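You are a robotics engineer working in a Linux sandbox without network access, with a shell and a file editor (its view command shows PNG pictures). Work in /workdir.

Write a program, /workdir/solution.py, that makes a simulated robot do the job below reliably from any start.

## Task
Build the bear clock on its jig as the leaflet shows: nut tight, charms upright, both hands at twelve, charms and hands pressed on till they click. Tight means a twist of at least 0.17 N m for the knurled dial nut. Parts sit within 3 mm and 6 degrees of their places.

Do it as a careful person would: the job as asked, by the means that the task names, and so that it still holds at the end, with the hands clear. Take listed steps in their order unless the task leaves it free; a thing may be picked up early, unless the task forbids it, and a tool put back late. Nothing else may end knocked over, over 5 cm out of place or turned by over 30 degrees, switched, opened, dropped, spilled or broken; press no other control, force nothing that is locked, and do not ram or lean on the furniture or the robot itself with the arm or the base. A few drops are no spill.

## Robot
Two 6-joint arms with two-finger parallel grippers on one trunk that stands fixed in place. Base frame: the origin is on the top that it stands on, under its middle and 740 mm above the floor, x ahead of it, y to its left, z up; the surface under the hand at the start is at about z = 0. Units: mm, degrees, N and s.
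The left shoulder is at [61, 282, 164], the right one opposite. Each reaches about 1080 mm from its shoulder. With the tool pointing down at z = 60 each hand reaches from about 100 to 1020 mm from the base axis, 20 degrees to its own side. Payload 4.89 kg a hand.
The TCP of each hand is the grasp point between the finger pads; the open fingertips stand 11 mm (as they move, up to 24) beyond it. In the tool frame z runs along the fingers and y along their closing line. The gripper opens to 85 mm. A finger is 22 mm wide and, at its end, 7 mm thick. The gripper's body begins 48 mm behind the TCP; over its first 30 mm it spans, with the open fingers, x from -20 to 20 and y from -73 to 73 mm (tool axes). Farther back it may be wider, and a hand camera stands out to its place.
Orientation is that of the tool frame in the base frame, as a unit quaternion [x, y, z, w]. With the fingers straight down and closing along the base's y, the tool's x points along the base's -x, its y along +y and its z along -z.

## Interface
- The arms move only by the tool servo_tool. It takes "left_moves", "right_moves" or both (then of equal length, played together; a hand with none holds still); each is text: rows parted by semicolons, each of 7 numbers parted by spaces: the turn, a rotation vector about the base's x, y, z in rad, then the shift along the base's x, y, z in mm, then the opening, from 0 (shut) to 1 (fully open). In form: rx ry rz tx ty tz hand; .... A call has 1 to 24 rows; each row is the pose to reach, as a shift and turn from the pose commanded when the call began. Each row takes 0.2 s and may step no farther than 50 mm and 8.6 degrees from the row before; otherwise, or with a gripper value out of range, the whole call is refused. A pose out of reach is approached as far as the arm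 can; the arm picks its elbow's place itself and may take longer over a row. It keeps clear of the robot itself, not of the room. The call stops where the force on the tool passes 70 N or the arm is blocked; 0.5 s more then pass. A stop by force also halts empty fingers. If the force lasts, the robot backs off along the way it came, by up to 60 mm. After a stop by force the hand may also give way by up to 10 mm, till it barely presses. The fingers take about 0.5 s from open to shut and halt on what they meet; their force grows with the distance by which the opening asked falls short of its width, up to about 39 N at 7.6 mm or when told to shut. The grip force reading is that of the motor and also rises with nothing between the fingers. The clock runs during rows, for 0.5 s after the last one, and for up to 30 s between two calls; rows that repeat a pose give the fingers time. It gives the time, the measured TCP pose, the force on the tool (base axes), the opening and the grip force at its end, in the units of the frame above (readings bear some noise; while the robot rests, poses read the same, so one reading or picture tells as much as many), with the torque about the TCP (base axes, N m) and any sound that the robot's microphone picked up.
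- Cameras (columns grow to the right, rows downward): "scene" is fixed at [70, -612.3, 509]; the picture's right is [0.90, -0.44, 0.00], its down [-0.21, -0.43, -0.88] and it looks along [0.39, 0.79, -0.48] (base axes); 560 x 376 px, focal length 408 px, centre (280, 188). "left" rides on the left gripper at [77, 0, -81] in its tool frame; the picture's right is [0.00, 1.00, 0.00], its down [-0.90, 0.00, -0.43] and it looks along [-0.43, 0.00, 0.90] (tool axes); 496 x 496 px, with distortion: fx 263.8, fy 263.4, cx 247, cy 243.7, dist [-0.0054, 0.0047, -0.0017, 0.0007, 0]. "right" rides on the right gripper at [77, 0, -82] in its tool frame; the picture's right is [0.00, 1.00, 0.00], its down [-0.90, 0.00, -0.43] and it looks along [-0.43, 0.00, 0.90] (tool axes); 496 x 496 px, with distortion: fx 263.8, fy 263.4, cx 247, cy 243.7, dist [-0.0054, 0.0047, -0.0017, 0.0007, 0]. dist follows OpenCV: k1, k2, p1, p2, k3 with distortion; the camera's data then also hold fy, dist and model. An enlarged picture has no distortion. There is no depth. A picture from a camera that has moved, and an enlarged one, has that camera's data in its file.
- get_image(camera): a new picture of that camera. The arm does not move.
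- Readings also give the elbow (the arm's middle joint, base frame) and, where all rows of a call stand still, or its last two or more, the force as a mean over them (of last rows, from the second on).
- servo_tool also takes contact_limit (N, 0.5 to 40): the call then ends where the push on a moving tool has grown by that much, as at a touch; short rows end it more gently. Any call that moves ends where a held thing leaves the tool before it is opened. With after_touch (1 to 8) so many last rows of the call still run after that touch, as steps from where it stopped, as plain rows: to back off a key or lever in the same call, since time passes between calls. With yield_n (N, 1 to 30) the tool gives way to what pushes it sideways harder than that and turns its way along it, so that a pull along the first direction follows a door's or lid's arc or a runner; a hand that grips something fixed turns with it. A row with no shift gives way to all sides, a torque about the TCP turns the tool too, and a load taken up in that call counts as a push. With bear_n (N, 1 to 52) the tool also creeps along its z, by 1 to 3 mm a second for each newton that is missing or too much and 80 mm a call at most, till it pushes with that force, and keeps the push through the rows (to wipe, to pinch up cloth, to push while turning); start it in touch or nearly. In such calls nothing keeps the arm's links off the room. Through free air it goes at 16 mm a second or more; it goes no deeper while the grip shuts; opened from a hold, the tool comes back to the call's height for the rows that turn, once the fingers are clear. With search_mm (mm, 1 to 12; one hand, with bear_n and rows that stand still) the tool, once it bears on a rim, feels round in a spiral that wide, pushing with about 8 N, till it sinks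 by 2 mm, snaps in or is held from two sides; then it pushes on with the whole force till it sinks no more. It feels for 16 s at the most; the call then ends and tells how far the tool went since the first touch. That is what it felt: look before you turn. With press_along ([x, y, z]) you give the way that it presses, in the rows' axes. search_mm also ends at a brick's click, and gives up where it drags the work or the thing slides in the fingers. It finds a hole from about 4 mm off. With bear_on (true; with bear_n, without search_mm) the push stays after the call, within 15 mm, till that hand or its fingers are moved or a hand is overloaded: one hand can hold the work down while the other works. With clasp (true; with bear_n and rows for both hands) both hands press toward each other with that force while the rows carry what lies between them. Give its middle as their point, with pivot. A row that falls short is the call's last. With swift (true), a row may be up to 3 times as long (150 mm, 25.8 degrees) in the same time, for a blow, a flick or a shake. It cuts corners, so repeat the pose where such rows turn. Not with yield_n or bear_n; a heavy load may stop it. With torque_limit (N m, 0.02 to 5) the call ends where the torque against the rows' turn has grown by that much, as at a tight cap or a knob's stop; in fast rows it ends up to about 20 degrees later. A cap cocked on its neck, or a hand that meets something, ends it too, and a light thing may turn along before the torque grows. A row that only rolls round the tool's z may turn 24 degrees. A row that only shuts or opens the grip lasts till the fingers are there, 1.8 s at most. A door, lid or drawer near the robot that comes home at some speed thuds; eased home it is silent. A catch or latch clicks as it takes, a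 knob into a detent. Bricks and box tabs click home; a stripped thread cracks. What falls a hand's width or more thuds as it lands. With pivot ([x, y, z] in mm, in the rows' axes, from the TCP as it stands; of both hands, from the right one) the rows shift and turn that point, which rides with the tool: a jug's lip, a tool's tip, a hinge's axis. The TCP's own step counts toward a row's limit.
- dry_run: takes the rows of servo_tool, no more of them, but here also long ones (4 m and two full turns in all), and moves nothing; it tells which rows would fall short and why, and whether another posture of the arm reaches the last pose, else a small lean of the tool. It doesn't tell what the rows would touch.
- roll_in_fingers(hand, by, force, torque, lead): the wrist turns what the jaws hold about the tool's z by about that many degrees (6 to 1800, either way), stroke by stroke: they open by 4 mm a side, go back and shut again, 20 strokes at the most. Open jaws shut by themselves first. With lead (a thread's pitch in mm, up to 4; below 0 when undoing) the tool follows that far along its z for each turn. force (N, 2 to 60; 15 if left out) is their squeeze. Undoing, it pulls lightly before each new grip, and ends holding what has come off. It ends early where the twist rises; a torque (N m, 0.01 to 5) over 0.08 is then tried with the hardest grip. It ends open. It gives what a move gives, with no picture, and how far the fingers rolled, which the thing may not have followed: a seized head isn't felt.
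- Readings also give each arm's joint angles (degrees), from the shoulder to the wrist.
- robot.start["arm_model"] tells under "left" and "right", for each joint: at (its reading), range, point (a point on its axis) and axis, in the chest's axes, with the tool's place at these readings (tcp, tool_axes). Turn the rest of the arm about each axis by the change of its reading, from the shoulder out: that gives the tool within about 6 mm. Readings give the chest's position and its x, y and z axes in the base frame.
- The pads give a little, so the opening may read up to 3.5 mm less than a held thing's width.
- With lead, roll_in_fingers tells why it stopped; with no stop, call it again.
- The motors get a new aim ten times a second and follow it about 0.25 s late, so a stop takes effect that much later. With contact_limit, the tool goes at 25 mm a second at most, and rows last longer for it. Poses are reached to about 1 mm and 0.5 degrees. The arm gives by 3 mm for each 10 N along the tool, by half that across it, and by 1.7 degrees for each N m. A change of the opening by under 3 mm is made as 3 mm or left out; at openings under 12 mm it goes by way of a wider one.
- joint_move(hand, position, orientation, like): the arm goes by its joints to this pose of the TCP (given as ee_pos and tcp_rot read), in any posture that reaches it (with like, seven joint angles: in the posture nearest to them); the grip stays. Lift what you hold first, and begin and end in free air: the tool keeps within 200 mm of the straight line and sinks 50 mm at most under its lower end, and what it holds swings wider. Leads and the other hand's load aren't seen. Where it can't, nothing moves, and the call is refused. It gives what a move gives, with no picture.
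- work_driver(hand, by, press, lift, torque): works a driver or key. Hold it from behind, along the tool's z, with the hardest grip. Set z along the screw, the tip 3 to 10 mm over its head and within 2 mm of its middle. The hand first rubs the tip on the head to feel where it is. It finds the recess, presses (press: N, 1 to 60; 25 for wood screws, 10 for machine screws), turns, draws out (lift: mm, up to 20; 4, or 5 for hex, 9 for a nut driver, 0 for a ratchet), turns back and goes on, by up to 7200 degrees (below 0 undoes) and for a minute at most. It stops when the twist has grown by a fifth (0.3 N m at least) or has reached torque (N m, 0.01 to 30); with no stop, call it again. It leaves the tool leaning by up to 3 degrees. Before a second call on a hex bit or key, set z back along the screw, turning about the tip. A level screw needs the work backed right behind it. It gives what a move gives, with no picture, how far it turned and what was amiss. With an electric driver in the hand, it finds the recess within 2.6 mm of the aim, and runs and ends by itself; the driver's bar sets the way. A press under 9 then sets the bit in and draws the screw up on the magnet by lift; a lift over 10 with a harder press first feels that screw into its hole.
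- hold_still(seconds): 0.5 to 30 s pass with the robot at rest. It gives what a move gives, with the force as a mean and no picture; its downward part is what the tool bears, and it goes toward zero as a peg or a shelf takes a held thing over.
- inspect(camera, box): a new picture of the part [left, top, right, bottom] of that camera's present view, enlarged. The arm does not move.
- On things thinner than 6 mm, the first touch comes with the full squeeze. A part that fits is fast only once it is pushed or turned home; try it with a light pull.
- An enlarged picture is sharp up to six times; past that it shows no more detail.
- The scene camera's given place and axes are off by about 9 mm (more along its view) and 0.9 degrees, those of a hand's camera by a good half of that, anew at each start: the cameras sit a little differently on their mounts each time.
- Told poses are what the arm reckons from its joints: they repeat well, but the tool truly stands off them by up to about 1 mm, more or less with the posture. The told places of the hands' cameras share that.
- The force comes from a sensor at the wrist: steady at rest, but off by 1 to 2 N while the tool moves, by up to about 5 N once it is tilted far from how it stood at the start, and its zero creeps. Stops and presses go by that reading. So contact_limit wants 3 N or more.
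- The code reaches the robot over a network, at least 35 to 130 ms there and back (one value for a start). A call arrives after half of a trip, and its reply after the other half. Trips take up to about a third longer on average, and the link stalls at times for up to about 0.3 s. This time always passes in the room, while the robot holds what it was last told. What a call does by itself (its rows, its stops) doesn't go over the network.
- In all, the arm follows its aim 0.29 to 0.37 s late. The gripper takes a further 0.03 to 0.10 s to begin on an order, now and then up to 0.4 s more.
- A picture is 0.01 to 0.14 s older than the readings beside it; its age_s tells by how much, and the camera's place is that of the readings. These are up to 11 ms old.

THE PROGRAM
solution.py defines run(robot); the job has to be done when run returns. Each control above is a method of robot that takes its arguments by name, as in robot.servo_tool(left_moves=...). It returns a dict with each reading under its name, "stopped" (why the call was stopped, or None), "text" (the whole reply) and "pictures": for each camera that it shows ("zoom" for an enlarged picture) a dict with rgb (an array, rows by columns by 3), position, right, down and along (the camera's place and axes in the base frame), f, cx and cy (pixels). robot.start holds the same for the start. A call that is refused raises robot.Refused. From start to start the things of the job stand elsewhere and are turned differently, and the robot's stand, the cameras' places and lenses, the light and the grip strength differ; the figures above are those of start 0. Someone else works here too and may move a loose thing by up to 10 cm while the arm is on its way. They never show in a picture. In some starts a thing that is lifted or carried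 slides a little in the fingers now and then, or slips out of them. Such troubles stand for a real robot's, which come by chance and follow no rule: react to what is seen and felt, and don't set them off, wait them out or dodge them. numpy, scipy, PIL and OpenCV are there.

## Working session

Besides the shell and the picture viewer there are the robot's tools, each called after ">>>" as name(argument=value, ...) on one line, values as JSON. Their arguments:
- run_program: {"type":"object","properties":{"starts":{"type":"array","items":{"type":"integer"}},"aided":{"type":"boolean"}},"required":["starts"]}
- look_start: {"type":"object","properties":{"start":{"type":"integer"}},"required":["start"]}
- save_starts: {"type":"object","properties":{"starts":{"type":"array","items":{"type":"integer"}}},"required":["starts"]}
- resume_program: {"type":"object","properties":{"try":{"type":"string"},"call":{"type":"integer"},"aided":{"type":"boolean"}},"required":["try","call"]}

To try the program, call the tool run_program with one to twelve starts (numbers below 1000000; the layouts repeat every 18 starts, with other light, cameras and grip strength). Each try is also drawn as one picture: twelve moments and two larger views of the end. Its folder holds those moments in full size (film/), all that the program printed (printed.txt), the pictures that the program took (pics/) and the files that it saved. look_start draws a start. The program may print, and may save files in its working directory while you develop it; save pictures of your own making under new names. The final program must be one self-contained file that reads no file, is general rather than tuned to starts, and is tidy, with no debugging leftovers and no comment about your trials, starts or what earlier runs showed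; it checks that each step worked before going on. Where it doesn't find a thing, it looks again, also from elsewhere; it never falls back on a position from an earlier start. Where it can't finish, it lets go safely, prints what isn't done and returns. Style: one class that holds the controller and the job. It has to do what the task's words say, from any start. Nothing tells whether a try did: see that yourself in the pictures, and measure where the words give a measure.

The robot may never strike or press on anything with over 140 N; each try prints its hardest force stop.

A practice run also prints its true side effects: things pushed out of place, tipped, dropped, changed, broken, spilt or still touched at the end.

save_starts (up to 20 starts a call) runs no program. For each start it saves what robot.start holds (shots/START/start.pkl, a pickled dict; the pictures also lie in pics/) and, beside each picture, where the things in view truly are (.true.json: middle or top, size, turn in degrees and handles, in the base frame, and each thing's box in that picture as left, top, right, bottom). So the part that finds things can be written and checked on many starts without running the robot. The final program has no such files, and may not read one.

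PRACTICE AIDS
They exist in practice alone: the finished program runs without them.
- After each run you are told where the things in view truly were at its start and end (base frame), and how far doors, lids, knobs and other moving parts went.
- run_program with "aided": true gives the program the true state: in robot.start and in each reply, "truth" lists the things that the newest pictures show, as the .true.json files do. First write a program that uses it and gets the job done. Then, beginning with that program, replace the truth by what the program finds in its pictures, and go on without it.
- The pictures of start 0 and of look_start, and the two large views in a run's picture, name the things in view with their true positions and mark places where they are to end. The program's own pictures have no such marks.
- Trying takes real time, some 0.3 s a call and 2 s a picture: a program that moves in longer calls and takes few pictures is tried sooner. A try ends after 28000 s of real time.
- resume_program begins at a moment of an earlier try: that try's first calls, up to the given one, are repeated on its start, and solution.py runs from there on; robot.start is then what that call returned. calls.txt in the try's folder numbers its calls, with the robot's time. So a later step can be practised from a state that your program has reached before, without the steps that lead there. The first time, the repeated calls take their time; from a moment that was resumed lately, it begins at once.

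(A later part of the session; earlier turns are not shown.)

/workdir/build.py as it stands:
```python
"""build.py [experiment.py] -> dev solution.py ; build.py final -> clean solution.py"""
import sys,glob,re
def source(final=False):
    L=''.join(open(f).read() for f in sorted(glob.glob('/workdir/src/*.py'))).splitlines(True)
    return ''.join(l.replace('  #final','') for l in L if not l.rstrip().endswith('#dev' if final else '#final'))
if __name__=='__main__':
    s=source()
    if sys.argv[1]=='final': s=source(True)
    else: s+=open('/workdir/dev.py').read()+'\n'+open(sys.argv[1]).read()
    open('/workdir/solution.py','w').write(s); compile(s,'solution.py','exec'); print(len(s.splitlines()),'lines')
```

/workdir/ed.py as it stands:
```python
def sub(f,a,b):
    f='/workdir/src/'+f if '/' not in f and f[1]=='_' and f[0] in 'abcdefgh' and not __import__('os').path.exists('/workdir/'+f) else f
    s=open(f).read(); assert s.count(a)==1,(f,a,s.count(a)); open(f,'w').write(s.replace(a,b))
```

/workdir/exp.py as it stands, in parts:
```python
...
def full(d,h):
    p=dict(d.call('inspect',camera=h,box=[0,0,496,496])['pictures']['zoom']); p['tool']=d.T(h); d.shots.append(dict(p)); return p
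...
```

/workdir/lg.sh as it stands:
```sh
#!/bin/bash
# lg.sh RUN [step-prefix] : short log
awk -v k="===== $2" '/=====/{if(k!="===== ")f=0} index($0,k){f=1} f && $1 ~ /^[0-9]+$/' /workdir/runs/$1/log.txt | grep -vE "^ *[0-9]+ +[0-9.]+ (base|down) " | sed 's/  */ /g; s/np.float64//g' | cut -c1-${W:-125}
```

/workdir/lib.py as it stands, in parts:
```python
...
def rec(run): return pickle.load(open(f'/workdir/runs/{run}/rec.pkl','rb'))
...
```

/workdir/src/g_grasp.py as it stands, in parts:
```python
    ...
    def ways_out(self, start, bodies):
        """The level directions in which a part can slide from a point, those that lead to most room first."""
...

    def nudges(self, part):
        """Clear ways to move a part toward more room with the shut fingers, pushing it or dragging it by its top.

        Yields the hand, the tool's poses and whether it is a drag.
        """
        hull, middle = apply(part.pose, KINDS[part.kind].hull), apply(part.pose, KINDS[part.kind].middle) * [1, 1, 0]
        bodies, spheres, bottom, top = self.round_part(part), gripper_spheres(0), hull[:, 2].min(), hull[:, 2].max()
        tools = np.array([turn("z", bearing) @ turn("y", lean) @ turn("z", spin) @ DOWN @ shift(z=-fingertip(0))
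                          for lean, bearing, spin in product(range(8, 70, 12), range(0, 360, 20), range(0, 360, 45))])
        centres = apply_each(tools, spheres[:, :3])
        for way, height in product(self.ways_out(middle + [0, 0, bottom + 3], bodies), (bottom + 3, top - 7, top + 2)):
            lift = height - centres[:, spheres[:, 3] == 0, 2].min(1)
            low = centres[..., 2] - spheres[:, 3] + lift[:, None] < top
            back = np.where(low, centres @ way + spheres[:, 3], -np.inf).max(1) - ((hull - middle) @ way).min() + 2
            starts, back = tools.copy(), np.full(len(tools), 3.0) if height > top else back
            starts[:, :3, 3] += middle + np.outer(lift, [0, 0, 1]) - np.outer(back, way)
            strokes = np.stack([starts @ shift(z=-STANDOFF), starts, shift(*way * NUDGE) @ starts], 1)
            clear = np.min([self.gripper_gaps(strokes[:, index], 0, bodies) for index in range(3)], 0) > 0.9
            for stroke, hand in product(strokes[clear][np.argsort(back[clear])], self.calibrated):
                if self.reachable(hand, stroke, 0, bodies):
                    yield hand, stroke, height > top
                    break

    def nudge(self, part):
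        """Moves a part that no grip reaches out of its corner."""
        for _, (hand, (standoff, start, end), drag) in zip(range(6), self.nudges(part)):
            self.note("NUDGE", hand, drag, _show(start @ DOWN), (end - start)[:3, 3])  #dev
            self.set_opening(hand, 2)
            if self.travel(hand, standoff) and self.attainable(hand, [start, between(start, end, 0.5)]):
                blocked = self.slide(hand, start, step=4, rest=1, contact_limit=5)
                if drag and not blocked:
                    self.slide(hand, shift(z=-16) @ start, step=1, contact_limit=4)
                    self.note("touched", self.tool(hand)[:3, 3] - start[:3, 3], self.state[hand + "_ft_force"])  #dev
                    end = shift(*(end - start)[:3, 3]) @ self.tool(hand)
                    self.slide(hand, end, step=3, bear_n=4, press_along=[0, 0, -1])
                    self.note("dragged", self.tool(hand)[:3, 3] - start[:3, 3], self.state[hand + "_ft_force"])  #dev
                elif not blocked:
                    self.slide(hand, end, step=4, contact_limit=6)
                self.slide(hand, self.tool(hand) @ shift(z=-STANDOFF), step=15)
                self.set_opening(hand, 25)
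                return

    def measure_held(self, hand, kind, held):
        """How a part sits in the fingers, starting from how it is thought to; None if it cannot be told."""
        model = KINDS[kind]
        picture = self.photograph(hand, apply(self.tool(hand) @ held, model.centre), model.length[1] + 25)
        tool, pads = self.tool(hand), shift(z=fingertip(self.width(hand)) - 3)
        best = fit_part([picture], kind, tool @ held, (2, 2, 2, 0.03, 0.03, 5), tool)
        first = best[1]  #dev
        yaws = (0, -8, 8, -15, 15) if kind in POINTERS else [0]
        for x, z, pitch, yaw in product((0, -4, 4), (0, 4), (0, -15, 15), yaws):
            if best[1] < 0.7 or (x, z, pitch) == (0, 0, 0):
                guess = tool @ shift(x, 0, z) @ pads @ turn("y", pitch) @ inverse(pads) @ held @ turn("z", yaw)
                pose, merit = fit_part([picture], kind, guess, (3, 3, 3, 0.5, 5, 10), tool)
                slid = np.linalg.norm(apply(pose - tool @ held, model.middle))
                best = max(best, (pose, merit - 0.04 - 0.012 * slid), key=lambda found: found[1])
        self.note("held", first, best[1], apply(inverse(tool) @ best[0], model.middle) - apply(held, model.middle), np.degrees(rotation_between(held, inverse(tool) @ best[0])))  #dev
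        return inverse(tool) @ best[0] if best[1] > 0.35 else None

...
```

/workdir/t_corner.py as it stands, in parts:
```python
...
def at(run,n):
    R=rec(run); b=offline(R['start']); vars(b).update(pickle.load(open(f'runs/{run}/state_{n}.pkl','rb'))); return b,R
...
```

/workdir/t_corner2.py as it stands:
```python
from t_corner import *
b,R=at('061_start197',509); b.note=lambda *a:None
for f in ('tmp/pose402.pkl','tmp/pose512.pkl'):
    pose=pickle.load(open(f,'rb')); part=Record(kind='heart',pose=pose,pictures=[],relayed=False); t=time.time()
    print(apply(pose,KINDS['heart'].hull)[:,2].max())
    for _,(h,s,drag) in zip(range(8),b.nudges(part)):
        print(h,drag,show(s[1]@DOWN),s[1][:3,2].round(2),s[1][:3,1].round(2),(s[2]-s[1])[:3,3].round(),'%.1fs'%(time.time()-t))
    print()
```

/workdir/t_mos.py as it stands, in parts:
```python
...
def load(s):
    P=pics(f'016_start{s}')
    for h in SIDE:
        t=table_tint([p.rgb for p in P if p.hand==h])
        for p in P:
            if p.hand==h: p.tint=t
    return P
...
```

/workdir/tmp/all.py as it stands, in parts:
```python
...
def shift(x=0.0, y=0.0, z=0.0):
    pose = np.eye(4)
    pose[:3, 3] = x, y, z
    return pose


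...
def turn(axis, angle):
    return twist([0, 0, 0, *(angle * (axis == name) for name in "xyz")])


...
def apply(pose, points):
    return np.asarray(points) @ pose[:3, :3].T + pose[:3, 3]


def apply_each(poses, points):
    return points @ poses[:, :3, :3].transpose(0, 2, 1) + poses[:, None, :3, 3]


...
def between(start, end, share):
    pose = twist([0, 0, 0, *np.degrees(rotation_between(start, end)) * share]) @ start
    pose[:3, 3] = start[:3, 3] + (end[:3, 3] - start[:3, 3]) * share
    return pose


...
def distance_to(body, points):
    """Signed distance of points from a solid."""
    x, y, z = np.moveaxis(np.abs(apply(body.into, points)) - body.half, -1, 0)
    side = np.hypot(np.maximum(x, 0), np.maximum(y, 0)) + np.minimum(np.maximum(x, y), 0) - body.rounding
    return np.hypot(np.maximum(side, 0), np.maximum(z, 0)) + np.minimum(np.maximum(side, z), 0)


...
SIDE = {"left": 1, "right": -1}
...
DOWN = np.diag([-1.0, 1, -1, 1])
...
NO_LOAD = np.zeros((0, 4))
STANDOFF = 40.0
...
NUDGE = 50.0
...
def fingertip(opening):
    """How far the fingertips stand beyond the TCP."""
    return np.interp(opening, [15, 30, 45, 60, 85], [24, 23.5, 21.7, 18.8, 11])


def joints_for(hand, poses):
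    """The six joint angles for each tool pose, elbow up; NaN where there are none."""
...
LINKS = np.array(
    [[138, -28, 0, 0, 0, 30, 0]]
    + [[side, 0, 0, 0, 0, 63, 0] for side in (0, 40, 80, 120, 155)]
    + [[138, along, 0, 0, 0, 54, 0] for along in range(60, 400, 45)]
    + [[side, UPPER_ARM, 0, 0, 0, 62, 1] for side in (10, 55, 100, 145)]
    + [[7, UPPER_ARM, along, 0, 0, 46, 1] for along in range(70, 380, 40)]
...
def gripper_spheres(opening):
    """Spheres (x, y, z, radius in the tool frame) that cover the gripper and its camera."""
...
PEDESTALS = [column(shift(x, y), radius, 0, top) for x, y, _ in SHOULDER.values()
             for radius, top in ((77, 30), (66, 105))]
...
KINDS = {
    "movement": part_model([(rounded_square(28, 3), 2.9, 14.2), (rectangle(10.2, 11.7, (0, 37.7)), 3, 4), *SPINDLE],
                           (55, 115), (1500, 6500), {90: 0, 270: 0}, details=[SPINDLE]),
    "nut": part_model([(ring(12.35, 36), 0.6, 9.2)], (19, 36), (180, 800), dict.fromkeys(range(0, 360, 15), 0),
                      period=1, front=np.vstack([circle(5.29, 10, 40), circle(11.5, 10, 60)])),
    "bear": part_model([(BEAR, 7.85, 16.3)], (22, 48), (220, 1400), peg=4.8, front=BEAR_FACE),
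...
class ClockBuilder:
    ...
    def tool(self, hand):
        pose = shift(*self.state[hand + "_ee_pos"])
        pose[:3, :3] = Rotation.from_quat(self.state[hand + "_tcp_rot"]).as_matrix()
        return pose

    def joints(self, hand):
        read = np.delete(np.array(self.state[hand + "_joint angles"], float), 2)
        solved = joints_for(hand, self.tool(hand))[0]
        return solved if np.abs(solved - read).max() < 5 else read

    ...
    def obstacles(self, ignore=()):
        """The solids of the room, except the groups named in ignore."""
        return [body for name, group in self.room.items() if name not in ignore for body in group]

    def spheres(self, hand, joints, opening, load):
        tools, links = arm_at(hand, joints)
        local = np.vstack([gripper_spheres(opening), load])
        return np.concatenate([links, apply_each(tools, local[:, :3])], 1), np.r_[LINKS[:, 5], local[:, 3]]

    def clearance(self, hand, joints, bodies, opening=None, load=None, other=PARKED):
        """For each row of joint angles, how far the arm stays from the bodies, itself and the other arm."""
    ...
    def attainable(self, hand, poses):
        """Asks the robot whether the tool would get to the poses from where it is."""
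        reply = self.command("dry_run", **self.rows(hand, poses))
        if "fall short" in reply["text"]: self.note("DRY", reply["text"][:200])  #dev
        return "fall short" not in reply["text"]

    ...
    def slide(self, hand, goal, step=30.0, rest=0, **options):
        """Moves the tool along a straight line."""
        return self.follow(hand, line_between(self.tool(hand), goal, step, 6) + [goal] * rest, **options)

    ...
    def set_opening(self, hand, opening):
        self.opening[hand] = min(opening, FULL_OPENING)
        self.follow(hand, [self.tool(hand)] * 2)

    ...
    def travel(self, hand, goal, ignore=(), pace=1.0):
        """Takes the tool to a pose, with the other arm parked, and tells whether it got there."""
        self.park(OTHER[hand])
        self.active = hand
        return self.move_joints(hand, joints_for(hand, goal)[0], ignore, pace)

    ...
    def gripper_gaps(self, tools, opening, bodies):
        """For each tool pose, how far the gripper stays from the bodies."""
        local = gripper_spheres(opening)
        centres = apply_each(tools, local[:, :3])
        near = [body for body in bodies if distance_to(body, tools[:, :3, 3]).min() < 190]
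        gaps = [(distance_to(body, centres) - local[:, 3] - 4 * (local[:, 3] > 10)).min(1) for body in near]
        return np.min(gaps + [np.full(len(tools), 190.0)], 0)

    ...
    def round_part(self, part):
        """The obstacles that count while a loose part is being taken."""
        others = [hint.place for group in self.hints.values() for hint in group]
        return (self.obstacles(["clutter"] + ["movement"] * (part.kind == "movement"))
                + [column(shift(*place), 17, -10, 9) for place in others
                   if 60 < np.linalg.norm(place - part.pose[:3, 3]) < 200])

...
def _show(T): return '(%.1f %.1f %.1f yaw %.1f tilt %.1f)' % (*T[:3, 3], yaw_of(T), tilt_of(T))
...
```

```bash
cd /workdir && cat > t_corner3.py <<'EOF'
from t_corner import *
b,R=at('061_start197',509); b.note=lambda *a:None
R2=rec('062_start197'); b.state=R2['calls'][523-1-R2['first']][2]
q=b.joints('right'); c,r=b.spheres('right',q,2,NO_LOAD); c=c[0]
for n,g in list(b.room.items())+[('ped',PEDESTALS)]:
    for i,body in enumerate(g):
        d=distance_to(body,c)-r
        if d.min()<45: print(n,i,round(d.min(),1),'sphere',d.argmin(),len(LINKS),c[d.argmin()].round())
o,orr=b.spheres('left',b.joints('left'),30,NO_LOAD); p=np.linalg.norm(c[:,None]-o[0],axis=2)-r[:,None]-orr; print('other',p.min().round(1),np.unravel_index(p.argmin(),p.shape))
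print(b.clearance('right',q,b.obstacles(['clutter']),2))
pose=pickle.load(open('tmp/pose512.pkl','rb')); part=Record(kind='heart',pose=pose,pictures=[],relayed=False)
bodies=b.round_part(part); spheres=gripper_spheres(0); middle=apply(pose,KINDS['heart'].middle)*[1,1,0]
tools = np.array([turn("z", bearing) @ turn("y", lean) @ turn("z", spin) @ DOWN @ shift(z=-fingertip(0)) for lean, bearing, spin in product(range(8, 70, 12), range(0, 360, 20), range(0, 360, 45))])
centres=apply_each(tools,spheres[:,:3]); lift=25-centres[:,spheres[:,3]==0,2].min(1); way=np.array([-.26,-.966,0])
st=tools.copy(); st[:,:3,3]+=middle+np.outer(lift,[0,0,1])-3*way
for low in (0,8):
  S=np.stack([st@shift(z=-40),shift(z=-low)@st,shift(*way*50-[0,0,low])@st],1)
  ok=np.min([b.gripper_gaps(S[:,i],0,bodies) for i in range(3)],0)>0.9
  for h in SIDE:
    t=time.time(); g=b.clearance(h,joints_for(h,S[ok]),bodies,0,NO_LOAD).reshape(-1,3).min(1); o=np.argsort(-g)[:6]
    print(low,h,ok.sum(),(g>0.7).sum(),'%.1fs'%(time.time()-t)); [print('   ',g[i].round(1),S[ok][i][1][:3,2].round(2),S[ok][i][1][:3,1].round(2),joints_for(h,S[ok][i][1])[0].round()) for i in o if g[i]>0]
EOF
python3 t_corner3.py
```

```text
table 0 15.2 sphere 81 39 [175. 358.  15.]
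mast 1 43.8 sphere 30 39 [ 67. 128. 141.]
mast 2 34.0 sphere 17 39 [ -2. -89. 461.]
mast 3 3.0 sphere 17 39 [ -2. -89. 461.]
mounted 3 20.7 sphere 62 39 [165. 349.  72.]
clutter 0 -12.8 sphere 81 39 [175. 358.  15.]
unexplored 0 16.0 sphere 1 39 [  60. -420.  164.]
jig 0 12.0 sphere 75 39 [190. 359.  23.]
jig 11 27.4 sphere 40 39 [188. 373.  34.]
jig 12 15.6 sphere 95 39 [176. 323.  56.]
dial 0 11.6 sphere 95 39 [176. 323.  56.]
ped 0 38.6 sphere 67 39 [153. 348.  65.]
ped 1 19.3 sphere 69 39 [121. 345. 120.]
ped 3 -4.0 sphere 1 39 [  60. -420.  164.]
other 28.2 (np.int64(69), np.int64(1))
[1.27]
0 left 206 4 0.0s
    9.1 [ 0.46  0.8  -0.37] [ 0.48 -0.58 -0.66] [ 60.   6. 155. 110. 143. -78.]
    7.0 [ 0.46  0.8  -0.37] [-0.19 -0.32 -0.93] [  60.    8.  156.  112.  143. -123.]
    5.3 [ 0.16  0.91 -0.37] [0.07 0.37 0.93] [ 49.  11. 148. 101. 136.  65.]
    2.3 [ 0.46  0.8  -0.37] [ 0.87 -0.5   0.  ] [ 60.   7. 155. 111. 143. -33.]
0 right 206 0 0.4s
    0.7 [ 0.35  0.6  -0.72] [-0.36  0.79  0.49] [ 75.  45.  98. 185. 100.  56.]
    0.7 [ 0.35  0.6  -0.72] [-0.87 -0.09 -0.49] [ 75.  45.  98. 185. 100. -34.]
    0.7 [ 0.35  0.6  -0.72] [ 0.36 -0.79 -0.49] [  75.   45.   98.  185.  100. -124.]
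8 left 181 2 0.0s
    7.1 [ 0.46  0.8  -0.37] [ 0.48 -0.58 -0.66] [ 60.   9. 156. 113. 143. -78.]
    3.0 [ 0.46  0.8  -0.37] [ 0.87 -0.5   0.  ] [ 60.   9. 156. 113. 143. -33.]
8 right 181 0 0.2s
```

```bash
cd /workdir && python3 - <<'EOF'
import re
p='/workdir/src/g_grasp.py'; s=open(p).read()
a=s.index('    def nudges(self, part):'); b=s.index('    def measure_held(')
s=s[:a]+'''    def nudges(self, part):
        """Clear ways to move a part toward more room with the shut fingers, pushing it or dragging it by its top.

        Yields the hand, the tool's poses and whether it is a drag.
        """
        hull, middle = apply(part.pose, KINDS[part.kind].hull), apply(part.pose, KINDS[part.kind].middle) * [1, 1, 0]
        bodies, spheres, bottom, top = self.round_part(part), gripper_spheres(0), hull[:, 2].min(), hull[:, 2].max()
        tools = np.array([turn("z", bearing) @ turn("y", lean) @ turn("z", spin) @ DOWN @ shift(z=-fingertip(0))
                          for lean, bearing, spin in product(range(8, 70, 12), range(0, 360, 20), range(0, 360, 45))])
        centres, hands = apply_each(tools, spheres[:, :3]), sorted(self.calibrated)
        touches = ((bottom + 3, False), (top - 7, False), (top - 6, True))
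        for way, (height, drag) in product(self.ways_out(middle + [0, 0, bottom + 3], bodies), touches):
            lift = height - centres[:, spheres[:, 3] == 0, 2].min(1)
            low = centres[..., 2] - spheres[:, 3] + lift[:, None] < top
            behind = np.where(low, centres @ way + spheres[:, 3], -np.inf).max(1) - ((hull - middle) @ way).min() + 2
            starts, back = tools.copy(), np.full(len(tools), 3.0) if drag else behind
            starts[:, :3, 3] += middle + np.outer(lift, [0, 0, 1]) - np.outer(back, way)
            strokes = np.stack([starts @ shift(z=-STANDOFF), starts, shift(*way * NUDGE) @ starts], 1)
            clear = np.min([self.gripper_gaps(strokes[:, index], 0, bodies) for index in range(3)], 0) > 2
            gaps = np.zeros((len(hands), *strokes.shape[:2]))
            for side, hand in enumerate(hands):
                gaps[side, clear] = self.clearance(hand, joints_for(hand, strokes[clear]), bodies, 0).reshape(-1, 3)
            gaps = gaps.min(2)
            merit = np.where(gaps > 2, np.minimum(gaps, 8) - back / 2 + self.random.uniform(0, 3, gaps.shape), -np.inf)
            side, index = np.unravel_index(merit.argmax(), merit.shape)
            if gaps[side, index] > 2:
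                yield hands[side], shift(z=8 * drag) @ strokes[index], drag

    def nudge(self, part):
        """Moves a part that no grip reaches out of its corner."""
        for _, (hand, (standoff, start, end), drag) in zip(range(6), self.nudges(part)):
            self.note("NUDGE", hand, drag, _show(start @ DOWN), (end - start)[:3, 3])  #dev
            self.set_opening(hand, 2)
            if self.travel(hand, standoff) and self.attainable(hand, [start, between(start, end, 0.5)]):
                blocked = self.slide(hand, start, step=4, rest=1, contact_limit=5)
                if drag and not blocked:
                    self.slide(hand, shift(z=-16) @ start, step=1, contact_limit=4)
                    self.note("touched", self.tool(hand)[:3, 3] - start[:3, 3], self.state[hand + "_ft_force"])  #dev
                    end = shift(*(end - start)[:3, 3]) @ self.tool(hand)
                    self.slide(hand, end, step=3, bear_n=4, press_along=[0, 0, -1])
                    self.note("dragged", self.tool(hand)[:3, 3] - start[:3, 3], self.state[hand + "_ft_force"])  #dev
                elif not blocked:
                    self.slide(hand, end, step=4, contact_limit=6)
                self.slide(hand, self.tool(hand) @ shift(z=-STANDOFF), step=15)
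                self.set_opening(hand, 25)
                return

'''+s[b:]
open(p,'w').write(s)
EOF
python3 t_corner2.py; python3 - <<'EOF'
from lib import *
print(joints_for('left',np.zeros((0,3,4,4))).shape)
EOF
./job.sh 10 061_start197
```

```text
21.655803946446337
right True (175.1 327.7 50.9 yaw 85.0 tilt 32.0) [ 0.41  0.34 -0.85] [-0.91  0.16 -0.37] [-25. -43.   0.] 1.3s
left True (174.2 318.9 47.9 yaw 15.0 tilt 56.0) [ 0.41  0.72 -0.56] [-0.41  0.7   0.59] [-13. -48.   0.] 2.4s
right True (177.0 325.3 50.9 yaw 15.0 tilt 32.0) [ 0.26  0.46 -0.85] [-0.31  0.87  0.37] [  0. -50.   0.] 3.6s
right True (179.1 324.4 50.9 yaw 15.0 tilt 32.0) [ 0.26  0.46 -0.85] [-0.31  0.87  0.37] [-35. -35.   0.] 4.5s
right True (179.6 323.8 50.9 yaw 15.0 tilt 32.0) [ 0.26  0.46 -0.85] [-0.31  0.87  0.37] [-43. -25.   0.] 5.4s
left True (182.8 314.5 47.9 yaw -145.0 tilt 56.0) [ 0.14  0.82 -0.56] [ 0.63 -0.51 -0.59] [-48. -13.   0.] 6.4s
left True (182.9 313.7 47.9 yaw 35.0 tilt 56.0) [ 0.14  0.82 -0.56] [-0.63  0.51  0.59] [-50.   0.   0.] 7.3s
left False (186.5 299.3 35.8 yaw -55.0 tilt 68.0) [ 0.16  0.91 -0.37] [0.74 0.14 0.66] [-25.  43.   0.] 8.0s

23.161005055710877
left True (170.3 345.9 46.3 yaw -165.0 tilt 68.0) [ 0.46  0.8  -0.37] [ 0.48 -0.58 -0.66] [-13. -48.   0.] 1.2s
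left True (171.0 345.6 46.3 yaw -165.0 tilt 68.0) [ 0.46  0.8  -0.37] [ 0.48 -0.58 -0.66] [-25. -43.   0.] 2.2s
left True (171.7 345.1 46.3 yaw -165.0 tilt 68.0) [ 0.46  0.8  -0.37] [ 0.48 -0.58 -0.66] [-35. -35.   0.] 3.2s
left True (169.5 346.0 46.3 yaw -165.0 tilt 68.0) [ 0.46  0.8  -0.37] [ 0.48 -0.58 -0.66] [  0. -50.   0.] 4.4s
left True (172.1 344.5 46.3 yaw -165.0 tilt 68.0) [ 0.46  0.8  -0.37] [ 0.48 -0.58 -0.66] [-43. -25.   0.] 5.3s

(0, 6)
2294 lines
```

>>> resume_program(try="061_start197", call=509)

```text
start 197: the program ran to its end; ended at 1903 s after 383 calls; force stops 0; side effects: none; picture: runs/063_start197/film.png
truly, at the start (base frame, mm): clock movement middle [480.0, 359.0, 27.0], turned -103.0 degrees; bear dial middle [306.0, 594.0, 65.0], turned -124.0 degrees; knurled dial nut middle [521.0, 132.0, 5.0], turned -49.0 degrees; pegged bear middle [340.0, 228.0, 9.0], turned 57.0 degrees; pegged bear middle [230.0, 113.0, 16.0], turned -85.0 degrees; pegged bear middle [102.0, 213.0, 9.0], turned -107.0 degrees; pegged bear middle [230.0, 1.0, 16.0], turned -84.0 degrees; pegged heart middle [554.0, -19.0, 9.0], turned -100.0 degrees; pegged heart middle [284.0, 113.0, 16.0], turned -84.0 degrees; pegged heart middle [186.0, 334.0, 10.0], turned 36.0 degrees; pegged heart middle [261.0, 204.0, 10.0], turned 75.0 degrees; pegged star middle [273.0, -84.0, 9.0], turned -63.0 degrees; pegged star middle [431.0, 257.0, 12.0], turned -25.0 degrees; pegged star middle [514.0, 46.0, 9.0], turned -9.0 degrees; pegged star middle [115.0, 138.0, 9.0], turned -146.0 degrees; hour hand middle [436.0, 127.0, 5.0], turned -116.0 degrees
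truly, at the end (base frame, mm): clock movement middle [316.0, 360.0, 73.0], turned -89.0 degrees; bear dial middle [308.0, 360.0, 67.0], turned -88.0 degrees; knurled dial nut middle [305.0, 360.0, 76.0], turned -150.0 degrees; pegged bear middle [393.0, 362.0, 73.0], turned -88.0 degrees; pegged bear middle [221.0, 357.0, 73.0], turned -89.0 degrees; pegged bear middle [309.0, 274.0, 73.0], turned -89.0 degrees; pegged bear middle [304.0, 446.0, 73.0], turned -88.0 degrees; pegged heart middle [554.0, -19.0, 9.0], turned -100.0 degrees; pegged heart middle [380.0, 319.0, 73.0], turned -89.0 degrees; pegged heart middle [183.0, 361.0, 9.0], turned 45.0 degrees; pegged heart middle [264.0, 284.0, 73.0], turned -89.0 degrees; pegged star middle [273.0, -84.0, 9.0], turned -63.0 degrees; pegged star middle [431.0, 257.0, 12.0], turned -25.0 degrees; pegged star middle [514.0, 46.0, 9.0], turned -9.0 degrees; pegged star middle [115.0, 138.0, 9.0], turned -146.0 degrees; hour hand middle [436.0, 127.0, 5.0], turned -116.0 degrees
from /workdir/runs/061_start197 ['509', '1000.2', '=====', 'heart', 'at', '7']
Stopped, as the heart cannot be brought to its place. Not done: heart at 7.
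done 9 clock 1903.1
cpu 183 s
```

```bash
cd /workdir; W=170 ./lg.sh 063_start197 | head -50
```

```text
 509 1000.5 ===== heart at 7
 515 1009.3 examined heart [177.54 359.89 11.41] 2 0.42 ('(185.8 357.1 1.0 yaw 48.9 tilt 35.7)', (-1.2))
 518 1015.7 examined heart [181.08 361.91 11.5 ] 3 0.69 ('(186.0 357.0 1.4 yaw 44.0 tilt 37.3)', (-0.9))
 518 1015.7 NO GRIP heart (186.0 357.0 2.3 yaw 44.0 tilt 37.3)
 518 1015.7 NUDGE left True (171.1 345.3 46.3 yaw -165.0 tilt 68.0) [-25. -43.3 0. ]
 526 1046.1 touched [-1.18 -1.55 0.1 ] [-1.6, 2.5, 1.9]
 527 1050.3 dragged [-25.98 -44.25 -2.7 ] [-1.5, 3.0, 1.8]
 529 1053.3 RECOVER heart [186.04 357. 2.3 ] None
 536 1066.4 no route right [ 85.35 36.69 102.93 169.81 116.98 -142.05]
 543 1084.3 examined heart [179.51 359.03 11.63] 2 0.47 ('(185.9 357.1 0.8 yaw 47.4 tilt 36.1)', (-1.4))
 546 1090.8 examined heart [180.96 362.17 10.81] 3 0.67 ('(186.0 357.3 0.8 yaw 44.0 tilt 37.2)', (-1.5))
 546 1090.8 NO GRIP heart (186.0 357.3 2.3 yaw 44.0 tilt 37.2)
 546 1090.8 NUDGE left True (170.3 345.9 46.3 yaw -165.0 tilt 68.0) [-12.94 -48.3 0. ]
 551 1114.0 DRY left hand would fall short: row 1 (row 1: the arm would meet the robot's body; short by 4.0 mm and 0.0 degrees; another posture of the arm reaches the las
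 551 1114.0 NUDGE left True (171.0 345.6 46.3 yaw -165.0 tilt 68.0) [-25. -43.3 0. ]
 556 1122.7 touched [-0.74 -1.14 0.41] [-1.7, 2.7, 1.7]
 557 1126.9 dragged [-25.74 -44.04 -2.89] [-1.4, 3.1, 1.7]
 559 1129.8 RECOVER heart [185.96 357.29 2.3 ] None
 566 1142.9 no route right [ 85.08 36.54 103.28 170.13 116.85 -142.32]
 573 1161.2 examined heart [179.33 359.59 10.84] 2 0.66 ('(185.8 356.7 1.4 yaw 43.8 tilt 37.1)', (-0.9))
 573 1161.2 NO GRIP heart (185.8 356.7 2.3 yaw 43.8 tilt 37.1)
 573 1161.2 NUDGE left True (170.9 345.1 46.3 yaw -165.0 tilt 68.0) [-25. -43.3 0. ]
 579 1183.4 DRY left hand would fall short: row 1 (row 1: the arm would meet the robot's body; short by 4.0 mm and 0.0 degrees; another posture of the arm reaches the las
 579 1183.4 NUDGE left True (170.2 345.4 46.3 yaw -165.0 tilt 68.0) [-12.94 -48.3 0. ]
 582 1187.3 DRY left hand would fall short: row 1 (row 1: the arm would meet the robot's body; short by 5.0 mm and 0.0 degrees; another posture of the arm reaches the las
 582 1187.3 NUDGE left True (169.4 345.5 46.3 yaw -165.0 tilt 68.0) [ 0. -50. 0.]
 585 1191.3 DRY left hand would fall short: row 1 (row 1: the arm would meet the robot's body; short by 6.0 mm and 0.0 degrees; another posture of the arm reaches the las
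 585 1191.3 NUDGE left True (171.6 344.6 46.3 yaw -165.0 tilt 68.0) [-35.36 -35.36 0. ]
 590 1200.3 touched [ 0.54 -0.09 -1.99] [-1.8, 2.6, 1.9]
 591 1201.3 dragged [ 0.54 -0.09 -1.99] [-1.7, 2.7, 2.0]
 593 1204.2 RECOVER heart [185.83 356.7 2.29] None
 600 1217.3 no route right [ 85.09 36.5 103.35 170.16 116.85 -142.31]
 607 1235.1 examined heart [179.58 359.18 11.2 ] 2 0.41 ('(184.0 353.8 2.7 yaw -85.8 tilt 32.2)', (0.7))
 610 1241.8 examined heart [180.83 362.02 10.87] 3 0.68 ('(185.9 357.1 1.0 yaw 44.5 tilt 37.2)', (-1.3))
 610 1241.8 NO GRIP heart (185.9 357.1 2.3 yaw 44.5 tilt 37.2)
 610 1241.8 NUDGE left True (170.3 345.8 46.3 yaw -165.0 tilt 68.0) [-12.94 -48.3 0. ]
 616 1268.8 DRY left hand would fall short: row 1 (row 1: the arm would meet the robot's body; short by 6.0 mm and 0.0 degrees; another posture of the arm reaches the las
 616 1268.8 NUDGE left True (171.0 345.5 46.3 yaw -165.0 tilt 68.0) [-25. -43.3 0. ]
 619 1272.5 DRY left hand would fall short: row 1 (row 1: the arm would meet the robot's body; short by 4.0 mm and 0.0 degrees; another posture of the arm reaches the las
 619 1272.5 NUDGE left True (169.5 345.9 46.3 yaw -165.0 tilt 68.0) [ 0. -50. 0.]
 622 1276.3 DRY left hand would fall short: row 1 (row 1: the arm would meet the robot's body; short by 5.0 mm and 0.0 degrees; another posture of the arm reaches the las
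 622 1276.3 NUDGE left True (171.7 345.0 46.3 yaw -165.0 tilt 68.0) [-35.36 -35.36 0. ]
 627 1284.7 touched [ 0.34 -0.01 -0.7 ] [-1.6, 3.0, 1.5]
 628 1285.8 dragged [ 0.34 -0.01 -0.7 ] [-1.8, 2.6, 1.5]
 630 1288.7 RECOVER heart [185.9 357.08 2.3 ] None
 637 1301.7 no route right [ 85.09 36.5 103.35 170.16 116.85 -142.31]
 644 1318.6 examined heart [177.95 359.62 11.53] 2 0.43 ('(184.8 354.0 3.9 yaw -79.4 tilt 47.3)', (1.1))
 647 1325.0 examined heart [181.01 362.2 11.81] 3 0.7 ('(186.0 357.2 0.9 yaw 43.9 tilt 37.3)', (-1.4))
 647 1325.0 NO GRIP heart (186.0 357.2 2.3 yaw 43.9 tilt 37.3)
 647 1325.0 NUDGE left True (170.3 345.8 46.3 yaw -165.0 tilt 68.0) [-12.94 -48.3 0. ]
```

```bash
cd /workdir && python3 - <<'EOF'
from ed import sub
f='/workdir/src/g_grasp.py'
sub(f,'''        touches = ((bottom + 3, False), (top - 7, False), (top - 6, True))
''','''        touches = ((bottom + 3, False), (top - 7, False), (top - 7, True))
        untried = np.ones((len(hands), len(tools)), bool)
''')
sub(f,'''            gaps = gaps.min(2)
''','''            gaps = gaps.min(2) * untried
''')
sub(f,'''                yield hands[side], shift(z=8 * drag) @ strokes[index], drag
''','''                yield hands[side], strokes[index], drag
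                untried[side] &= tools[:, :3, 2] @ tools[index, :3, 2] < 0.98
''')
sub(f,'''            if self.travel(hand, standoff) and self.attainable(hand, [start, between(start, end, 0.5)]):
                blocked = self.slide(hand, start, step=4, rest=1, contact_limit=5)
                if drag and not blocked:
                    self.slide(hand, shift(z=-16) @ start, step=1, contact_limit=4)
''','''            over = shift(z=9 * drag)
            if self.travel(hand, over @ standoff) and self.attainable(hand, [start, between(start, end, 0.5)]):
                blocked = self.slide(hand, over @ start, step=4, rest=1, contact_limit=5)
                if drag and not blocked:
                    self.slide(hand, shift(z=-7) @ start, step=1, contact_limit=4)
''')
EOF
python3 t_corner2.py
SETUP='b.hints["heart"]=[h for h in b.hints["heart"] if h.place[1]>320]; _l=b.locate; _n=[0]
def loc(k,b=b,_l=_l,_n=_n):
    _n[0]+=1
    if _n[0]>3: raise RuntimeError("enough")
    b.hints["heart"]=[h for h in b.hints["heart"] if h.place[0]<215 and h.place[1]>230 or h.votes>50]
    return _l(k)
b.locate=loc' ./job.sh 8 061_start197
```

```text
21.655803946446337
right True (175.1 327.7 41.9 yaw 85.0 tilt 32.0) [ 0.41  0.34 -0.85] [-0.91  0.16 -0.37] [-25. -43.   0.] 1.2s
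left True (174.2 318.9 38.9 yaw 15.0 tilt 56.0) [ 0.41  0.72 -0.56] [-0.41  0.7   0.59] [-13. -48.   0.] 2.2s
left True (180.5 319.9 41.0 yaw -145.0 tilt 44.0) [ 0.12  0.68 -0.72] [ 0.61 -0.62 -0.49] [  0. -50.   0.] 3.4s
left True (182.0 315.8 38.9 yaw -145.0 tilt 56.0) [ 0.14  0.82 -0.56] [ 0.63 -0.51 -0.59] [-35. -35.   0.] 4.3s
right True (178.0 318.8 41.0 yaw -165.0 tilt 44.0) [ 0.35  0.6  -0.72] [ 0.36 -0.79 -0.49] [-50.   0.   0.] 7.1s
left False (186.5 299.3 35.8 yaw -55.0 tilt 68.0) [ 0.16  0.91 -0.37] [0.74 0.14 0.66] [-25.  43.   0.] 7.8s

23.161005055710877
left True (170.3 345.9 37.3 yaw -165.0 tilt 68.0) [ 0.46  0.8  -0.37] [ 0.48 -0.58 -0.66] [-13. -48.   0.] 1.1s
right True (174.5 350.0 42.5 yaw -165.0 tilt 44.0) [ 0.35  0.6  -0.72] [ 0.36 -0.79 -0.49] [-35. -35.   0.] 3.9s

2304 lines
/workdir/tmp/all.py:1610: RuntimeWarning: invalid value encountered in multiply
  gaps = gaps.min(2) * untried
```

>>> resume_program(try="061_start197", call=380)

```text
start 197: the program ran to its end; ended at 770 s after 1 calls; force stops 0; side effects: none; picture: runs/064_start197/film.png
truly, at the start (base frame, mm): clock movement middle [480.0, 359.0, 27.0], turned -103.0 degrees; bear dial middle [306.0, 594.0, 65.0], turned -124.0 degrees; knurled dial nut middle [521.0, 132.0, 5.0], turned -49.0 degrees; pegged bear middle [340.0, 228.0, 9.0], turned 57.0 degrees; pegged bear middle [230.0, 113.0, 16.0], turned -85.0 degrees; pegged bear middle [102.0, 213.0, 9.0], turned -107.0 degrees; pegged bear middle [230.0, 1.0, 16.0], turned -84.0 degrees; pegged heart middle [554.0, -19.0, 9.0], turned -100.0 degrees; pegged heart middle [284.0, 113.0, 16.0], turned -84.0 degrees; pegged heart middle [186.0, 334.0, 10.0], turned 36.0 degrees; pegged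 heart middle [261.0, 204.0, 10.0], turned 75.0 degrees; pegged star middle [273.0, -84.0, 9.0], turned -63.0 degrees; pegged star middle [431.0, 257.0, 12.0], turned -25.0 degrees; pegged star middle [514.0, 46.0, 9.0], turned -9.0 degrees; pegged star middle [115.0, 138.0, 9.0], turned -146.0 degrees; hour hand middle [436.0, 127.0, 5.0], turned -116.0 degrees
truly, at the end (base frame, mm): clock movement middle [316.0, 360.0, 73.0], turned -89.0 degrees; bear dial middle [309.0, 360.0, 67.0], turned -88.0 degrees; knurled dial nut middle [305.0, 360.0, 76.0], turned -150.0 degrees; pegged bear middle [393.0, 362.0, 73.0], turned -88.0 degrees; pegged bear middle [221.0, 357.0, 73.0], turned -89.0 degrees; pegged bear middle [309.0, 274.0, 73.0], turned -89.0 degrees; pegged bear middle [304.0, 446.0, 73.0], turned -88.0 degrees; pegged heart middle [554.0, -19.0, 9.0], turned -100.0 degrees; pegged heart middle [284.0, 113.0, 16.0], turned -84.0 degrees; pegged heart middle [186.0, 334.0, 10.0], turned 36.0 degrees; pegged heart middle [261.0, 204.0, 10.0], turned 75.0 degrees; pegged star middle [273.0, -84.0, 9.0], turned -63.0 degrees; pegged star middle [431.0, 257.0, 12.0], turned -25.0 degrees; pegged star middle [514.0, 46.0, 9.0], turned -9.0 degrees; pegged star middle [115.0, 138.0, 9.0], turned -146.0 degrees; hour hand middle [436.0, 127.0, 5.0], turned -116.0 degrees
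mid-step from /workdir/runs/061_start197 ['380', '763.9', '=====', 'heart', 'at', '1']
Traceback (most recent call last):
  File "solution.py", line 2194, in build
    self.snap(steps[0][0]); self.tag = steps[0][0]  #dev
    ~~~~~~~~~^^^^^^^^^^^^^
  File "solution.py", line 2238, in _snap
    _pk.dump(d, open('state_%d.pkl' % self.robot.n, 'wb')); self.note('=====', name)
    ~~~~~~~~^^^^^^^^^^^^^^^^^^^^^^^^^^^^^^^^^^^^^^^^^^^^^^
_pickle.PicklingError: Can't pickle <function loc at 0x7f3a859a22a0>: import of module '<run_path>' failed

Stopped, as Can't pickle <function loc at 0x7f3a859a22a0>: import of module '<run_path>' failed. Not done: heart at 1.
done 7 clock 769.6
cpu 0 s
```

```bash
cd /workdir; W=170 ./lg.sh 064_start197 | head -50
```

```text
awk: fatal: cannot open file `/workdir/runs/064_start197/log.txt' for reading: No such file or directory
```

```bash
cd /workdir && ls && diff -r tmp/src_060 src; cat job.sh
```

```text
L.sh
__pycache__
build.py
c.py
core0.py
dev.py
e_data.py
e_dry.py
e_job.py
e_survey.py
ed.py
exp.py
job.sh
last.py
lg.sh
lib.py
m_dial.py
m_dial2.py
m_jig.py
m_jig2.py
m_mov.py
m_mov2.py
m_nest.py
m_parts.py
m_peg.py
m_rack.py
m_rack2.py
m_shape.py
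m_shape2.py
pics
runs
sheet.py
shots
solution.py
src
st.sh
start0
t_block.py
t_cem.py
t_close.py
t_col.py
t_corner.py
t_corner2.py
t_corner3.py
t_dbg.py
t_dial.py
t_dry.py
t_dry2.py
t_end.py
t_fit.py
t_flip.py
t_g75.py
t_gap.py
t_h.py
t_hang.py
t_hard.py
t_hard2.py
t_hard3.py
t_hard4.py
t_hard5.py
t_heard.py
t_held.py
t_hue.py
t_hue2.py
t_ins.py
t_j.py
t_j2.py
t_j3.py
t_j4.py
t_kin.py
t_lay.py
t_lay2.py
t_mos.py
t_mot.py
t_mov.py
t_peg.py
t_peg2.py
t_peg3.py
t_peg4.py
t_press.py
t_re.py
t_s1.py
t_s2.py
t_s3.py
t_self.py
t_self2.py
t_sight.py
t_slip.py
t_stat.py
t_stat2.py
t_votes.py
t_wrap.py
t_x.py
tmp
v.py
vis0.py
diff -r tmp/src_060/g_grasp.py src/g_grasp.py
189c189,192
<         """Clear ways to push a part toward more room with the shut fingers: the hand and the tool's poses."""
---
>         """Clear ways to move a part toward more room with the shut fingers, pushing it or dragging it by its top.
> 
>         Yields the hand, the tool's poses and whether it is a drag.
>         """
194,195c197,200
<         centres = apply_each(tools, spheres[:, :3])
<         for way, height in product(self.ways_out(middle + [0, 0, bottom + 3], bodies), (bottom + 3, top - 7)):
---
>         centres, hands = apply_each(tools, spheres[:, :3]), sorted(self.calibrated)
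>         touches = ((bottom + 3, False), (top - 7, False), (top - 7, True))
>         untried = np.ones((len(hands), len(tools)), bool)
>         for way, (height, drag) in product(self.ways_out(middle + [0, 0, bottom + 3], bodies), touches):
198,199c203,204
<             back = np.where(low, centres @ way + spheres[:, 3], -np.inf).max(1) - ((hull - middle) @ way).min() + 2
<             starts = tools.copy()
---
>             behind = np.where(low, centres @ way + spheres[:, 3], -np.inf).max(1) - ((hull - middle) @ way).min() + 2
>             starts, back = tools.copy(), np.full(len(tools), 3.0) if drag else behind
202,206c207,216
<             clear = np.min([self.gripper_gaps(strokes[:, index], 0, bodies) for index in range(3)], 0) > 0.9
<             for stroke, hand in product(strokes[clear][np.argsort(back[clear])], self.calibrated):
<                 if self.reachable(hand, stroke, 0, bodies):
<                     yield hand, stroke
<                     break
---
>             clear = np.min([self.gripper_gaps(strokes[:, index], 0, bodies) for index in range(3)], 0) > 2
>             gaps = np.zeros((len(hands), *strokes.shape[:2]))
>             for side, hand in enumerate(hands):
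>                 gaps[side, clear] = self.clearance(hand, joints_for(hand, strokes[clear]), bodies, 0).reshape(-1, 3)
>             gaps = gaps.min(2) * untried
>             merit = np.where(gaps > 2, np.minimum(gaps, 8) - back / 2 + self.random.uniform(0, 3, gaps.shape), -np.inf)
>             side, index = np.unravel_index(merit.argmax(), merit.shape)
>             if gaps[side, index] > 2:
>                 yield hands[side], strokes[index], drag
>                 untried[side] &= tools[:, :3, 2] @ tools[index, :3, 2] < 0.98
209,211c219,221
<         """Pushes a part that no grip reaches out of its corner."""
<         for _, (hand, (standoff, start, end)) in zip(range(6), self.nudges(part)):
<             self.note("NUDGE", hand, _show(start @ DOWN), (end - start)[:3, 3])  #dev
---
>         """Moves a part that no grip reaches out of its corner."""
>         for _, (hand, (standoff, start, end), drag) in zip(range(6), self.nudges(part)):
>             self.note("NUDGE", hand, drag, _show(start @ DOWN), (end - start)[:3, 3])  #dev
213,214c223,232
<             if self.travel(hand, standoff) and self.attainable(hand, [start, between(start, end, 0.5)]):
<                 if not self.slide(hand, start, step=4, rest=1, contact_limit=5):
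---
>             over = shift(z=9 * drag)
>             if self.travel(hand, over @ standoff) and self.attainable(hand, [start, between(start, end, 0.5)]):
>                 blocked = self.slide(hand, over @ start, step=4, rest=1, contact_limit=5)
>                 if drag and not blocked:
>                     self.slide(hand, shift(z=-7) @ start, step=1, contact_limit=4)
>                     self.note("touched", self.tool(hand)[:3, 3] - start[:3, 3], self.state[hand + "_ft_force"])  #dev
>                     end = shift(*(end - start)[:3, 3]) @ self.tool(hand)
>                     self.slide(hand, end, step=3, bear_n=4, press_along=[0, 0, -1])
>                     self.note("dragged", self.tool(hand)[:3, 3] - start[:3, 3], self.state[hand + "_ft_force"])  #dev
>                 elif not blocked:
diff -r tmp/src_060/j_job.py src/j_job.py
13c13
<             for hint in [hint for hint in self.hints[kind] if 1 < hint.votes and self.hemmed_in(hint.place)]:
---
>             for hint in [hint for hint in self.hints[kind] if self.hemmed_in(hint.place)]:
#!/bin/bash
# job.sh [until [run]] : dev build of the job (first <until> steps); resumes find their state by the clock
cd /workdir; cp e_job.py tmp/e.py
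echo "UNTIL=${1:-0}; RESUME='$2'" >> tmp/e.py
[ -n "$DROP" ] && echo "DROP=$DROP" >> tmp/e.py
[ -n "$SETUP" ] && echo "SETUP='''$SETUP'''" >> tmp/e.py
python3 build.py tmp/e.py
```

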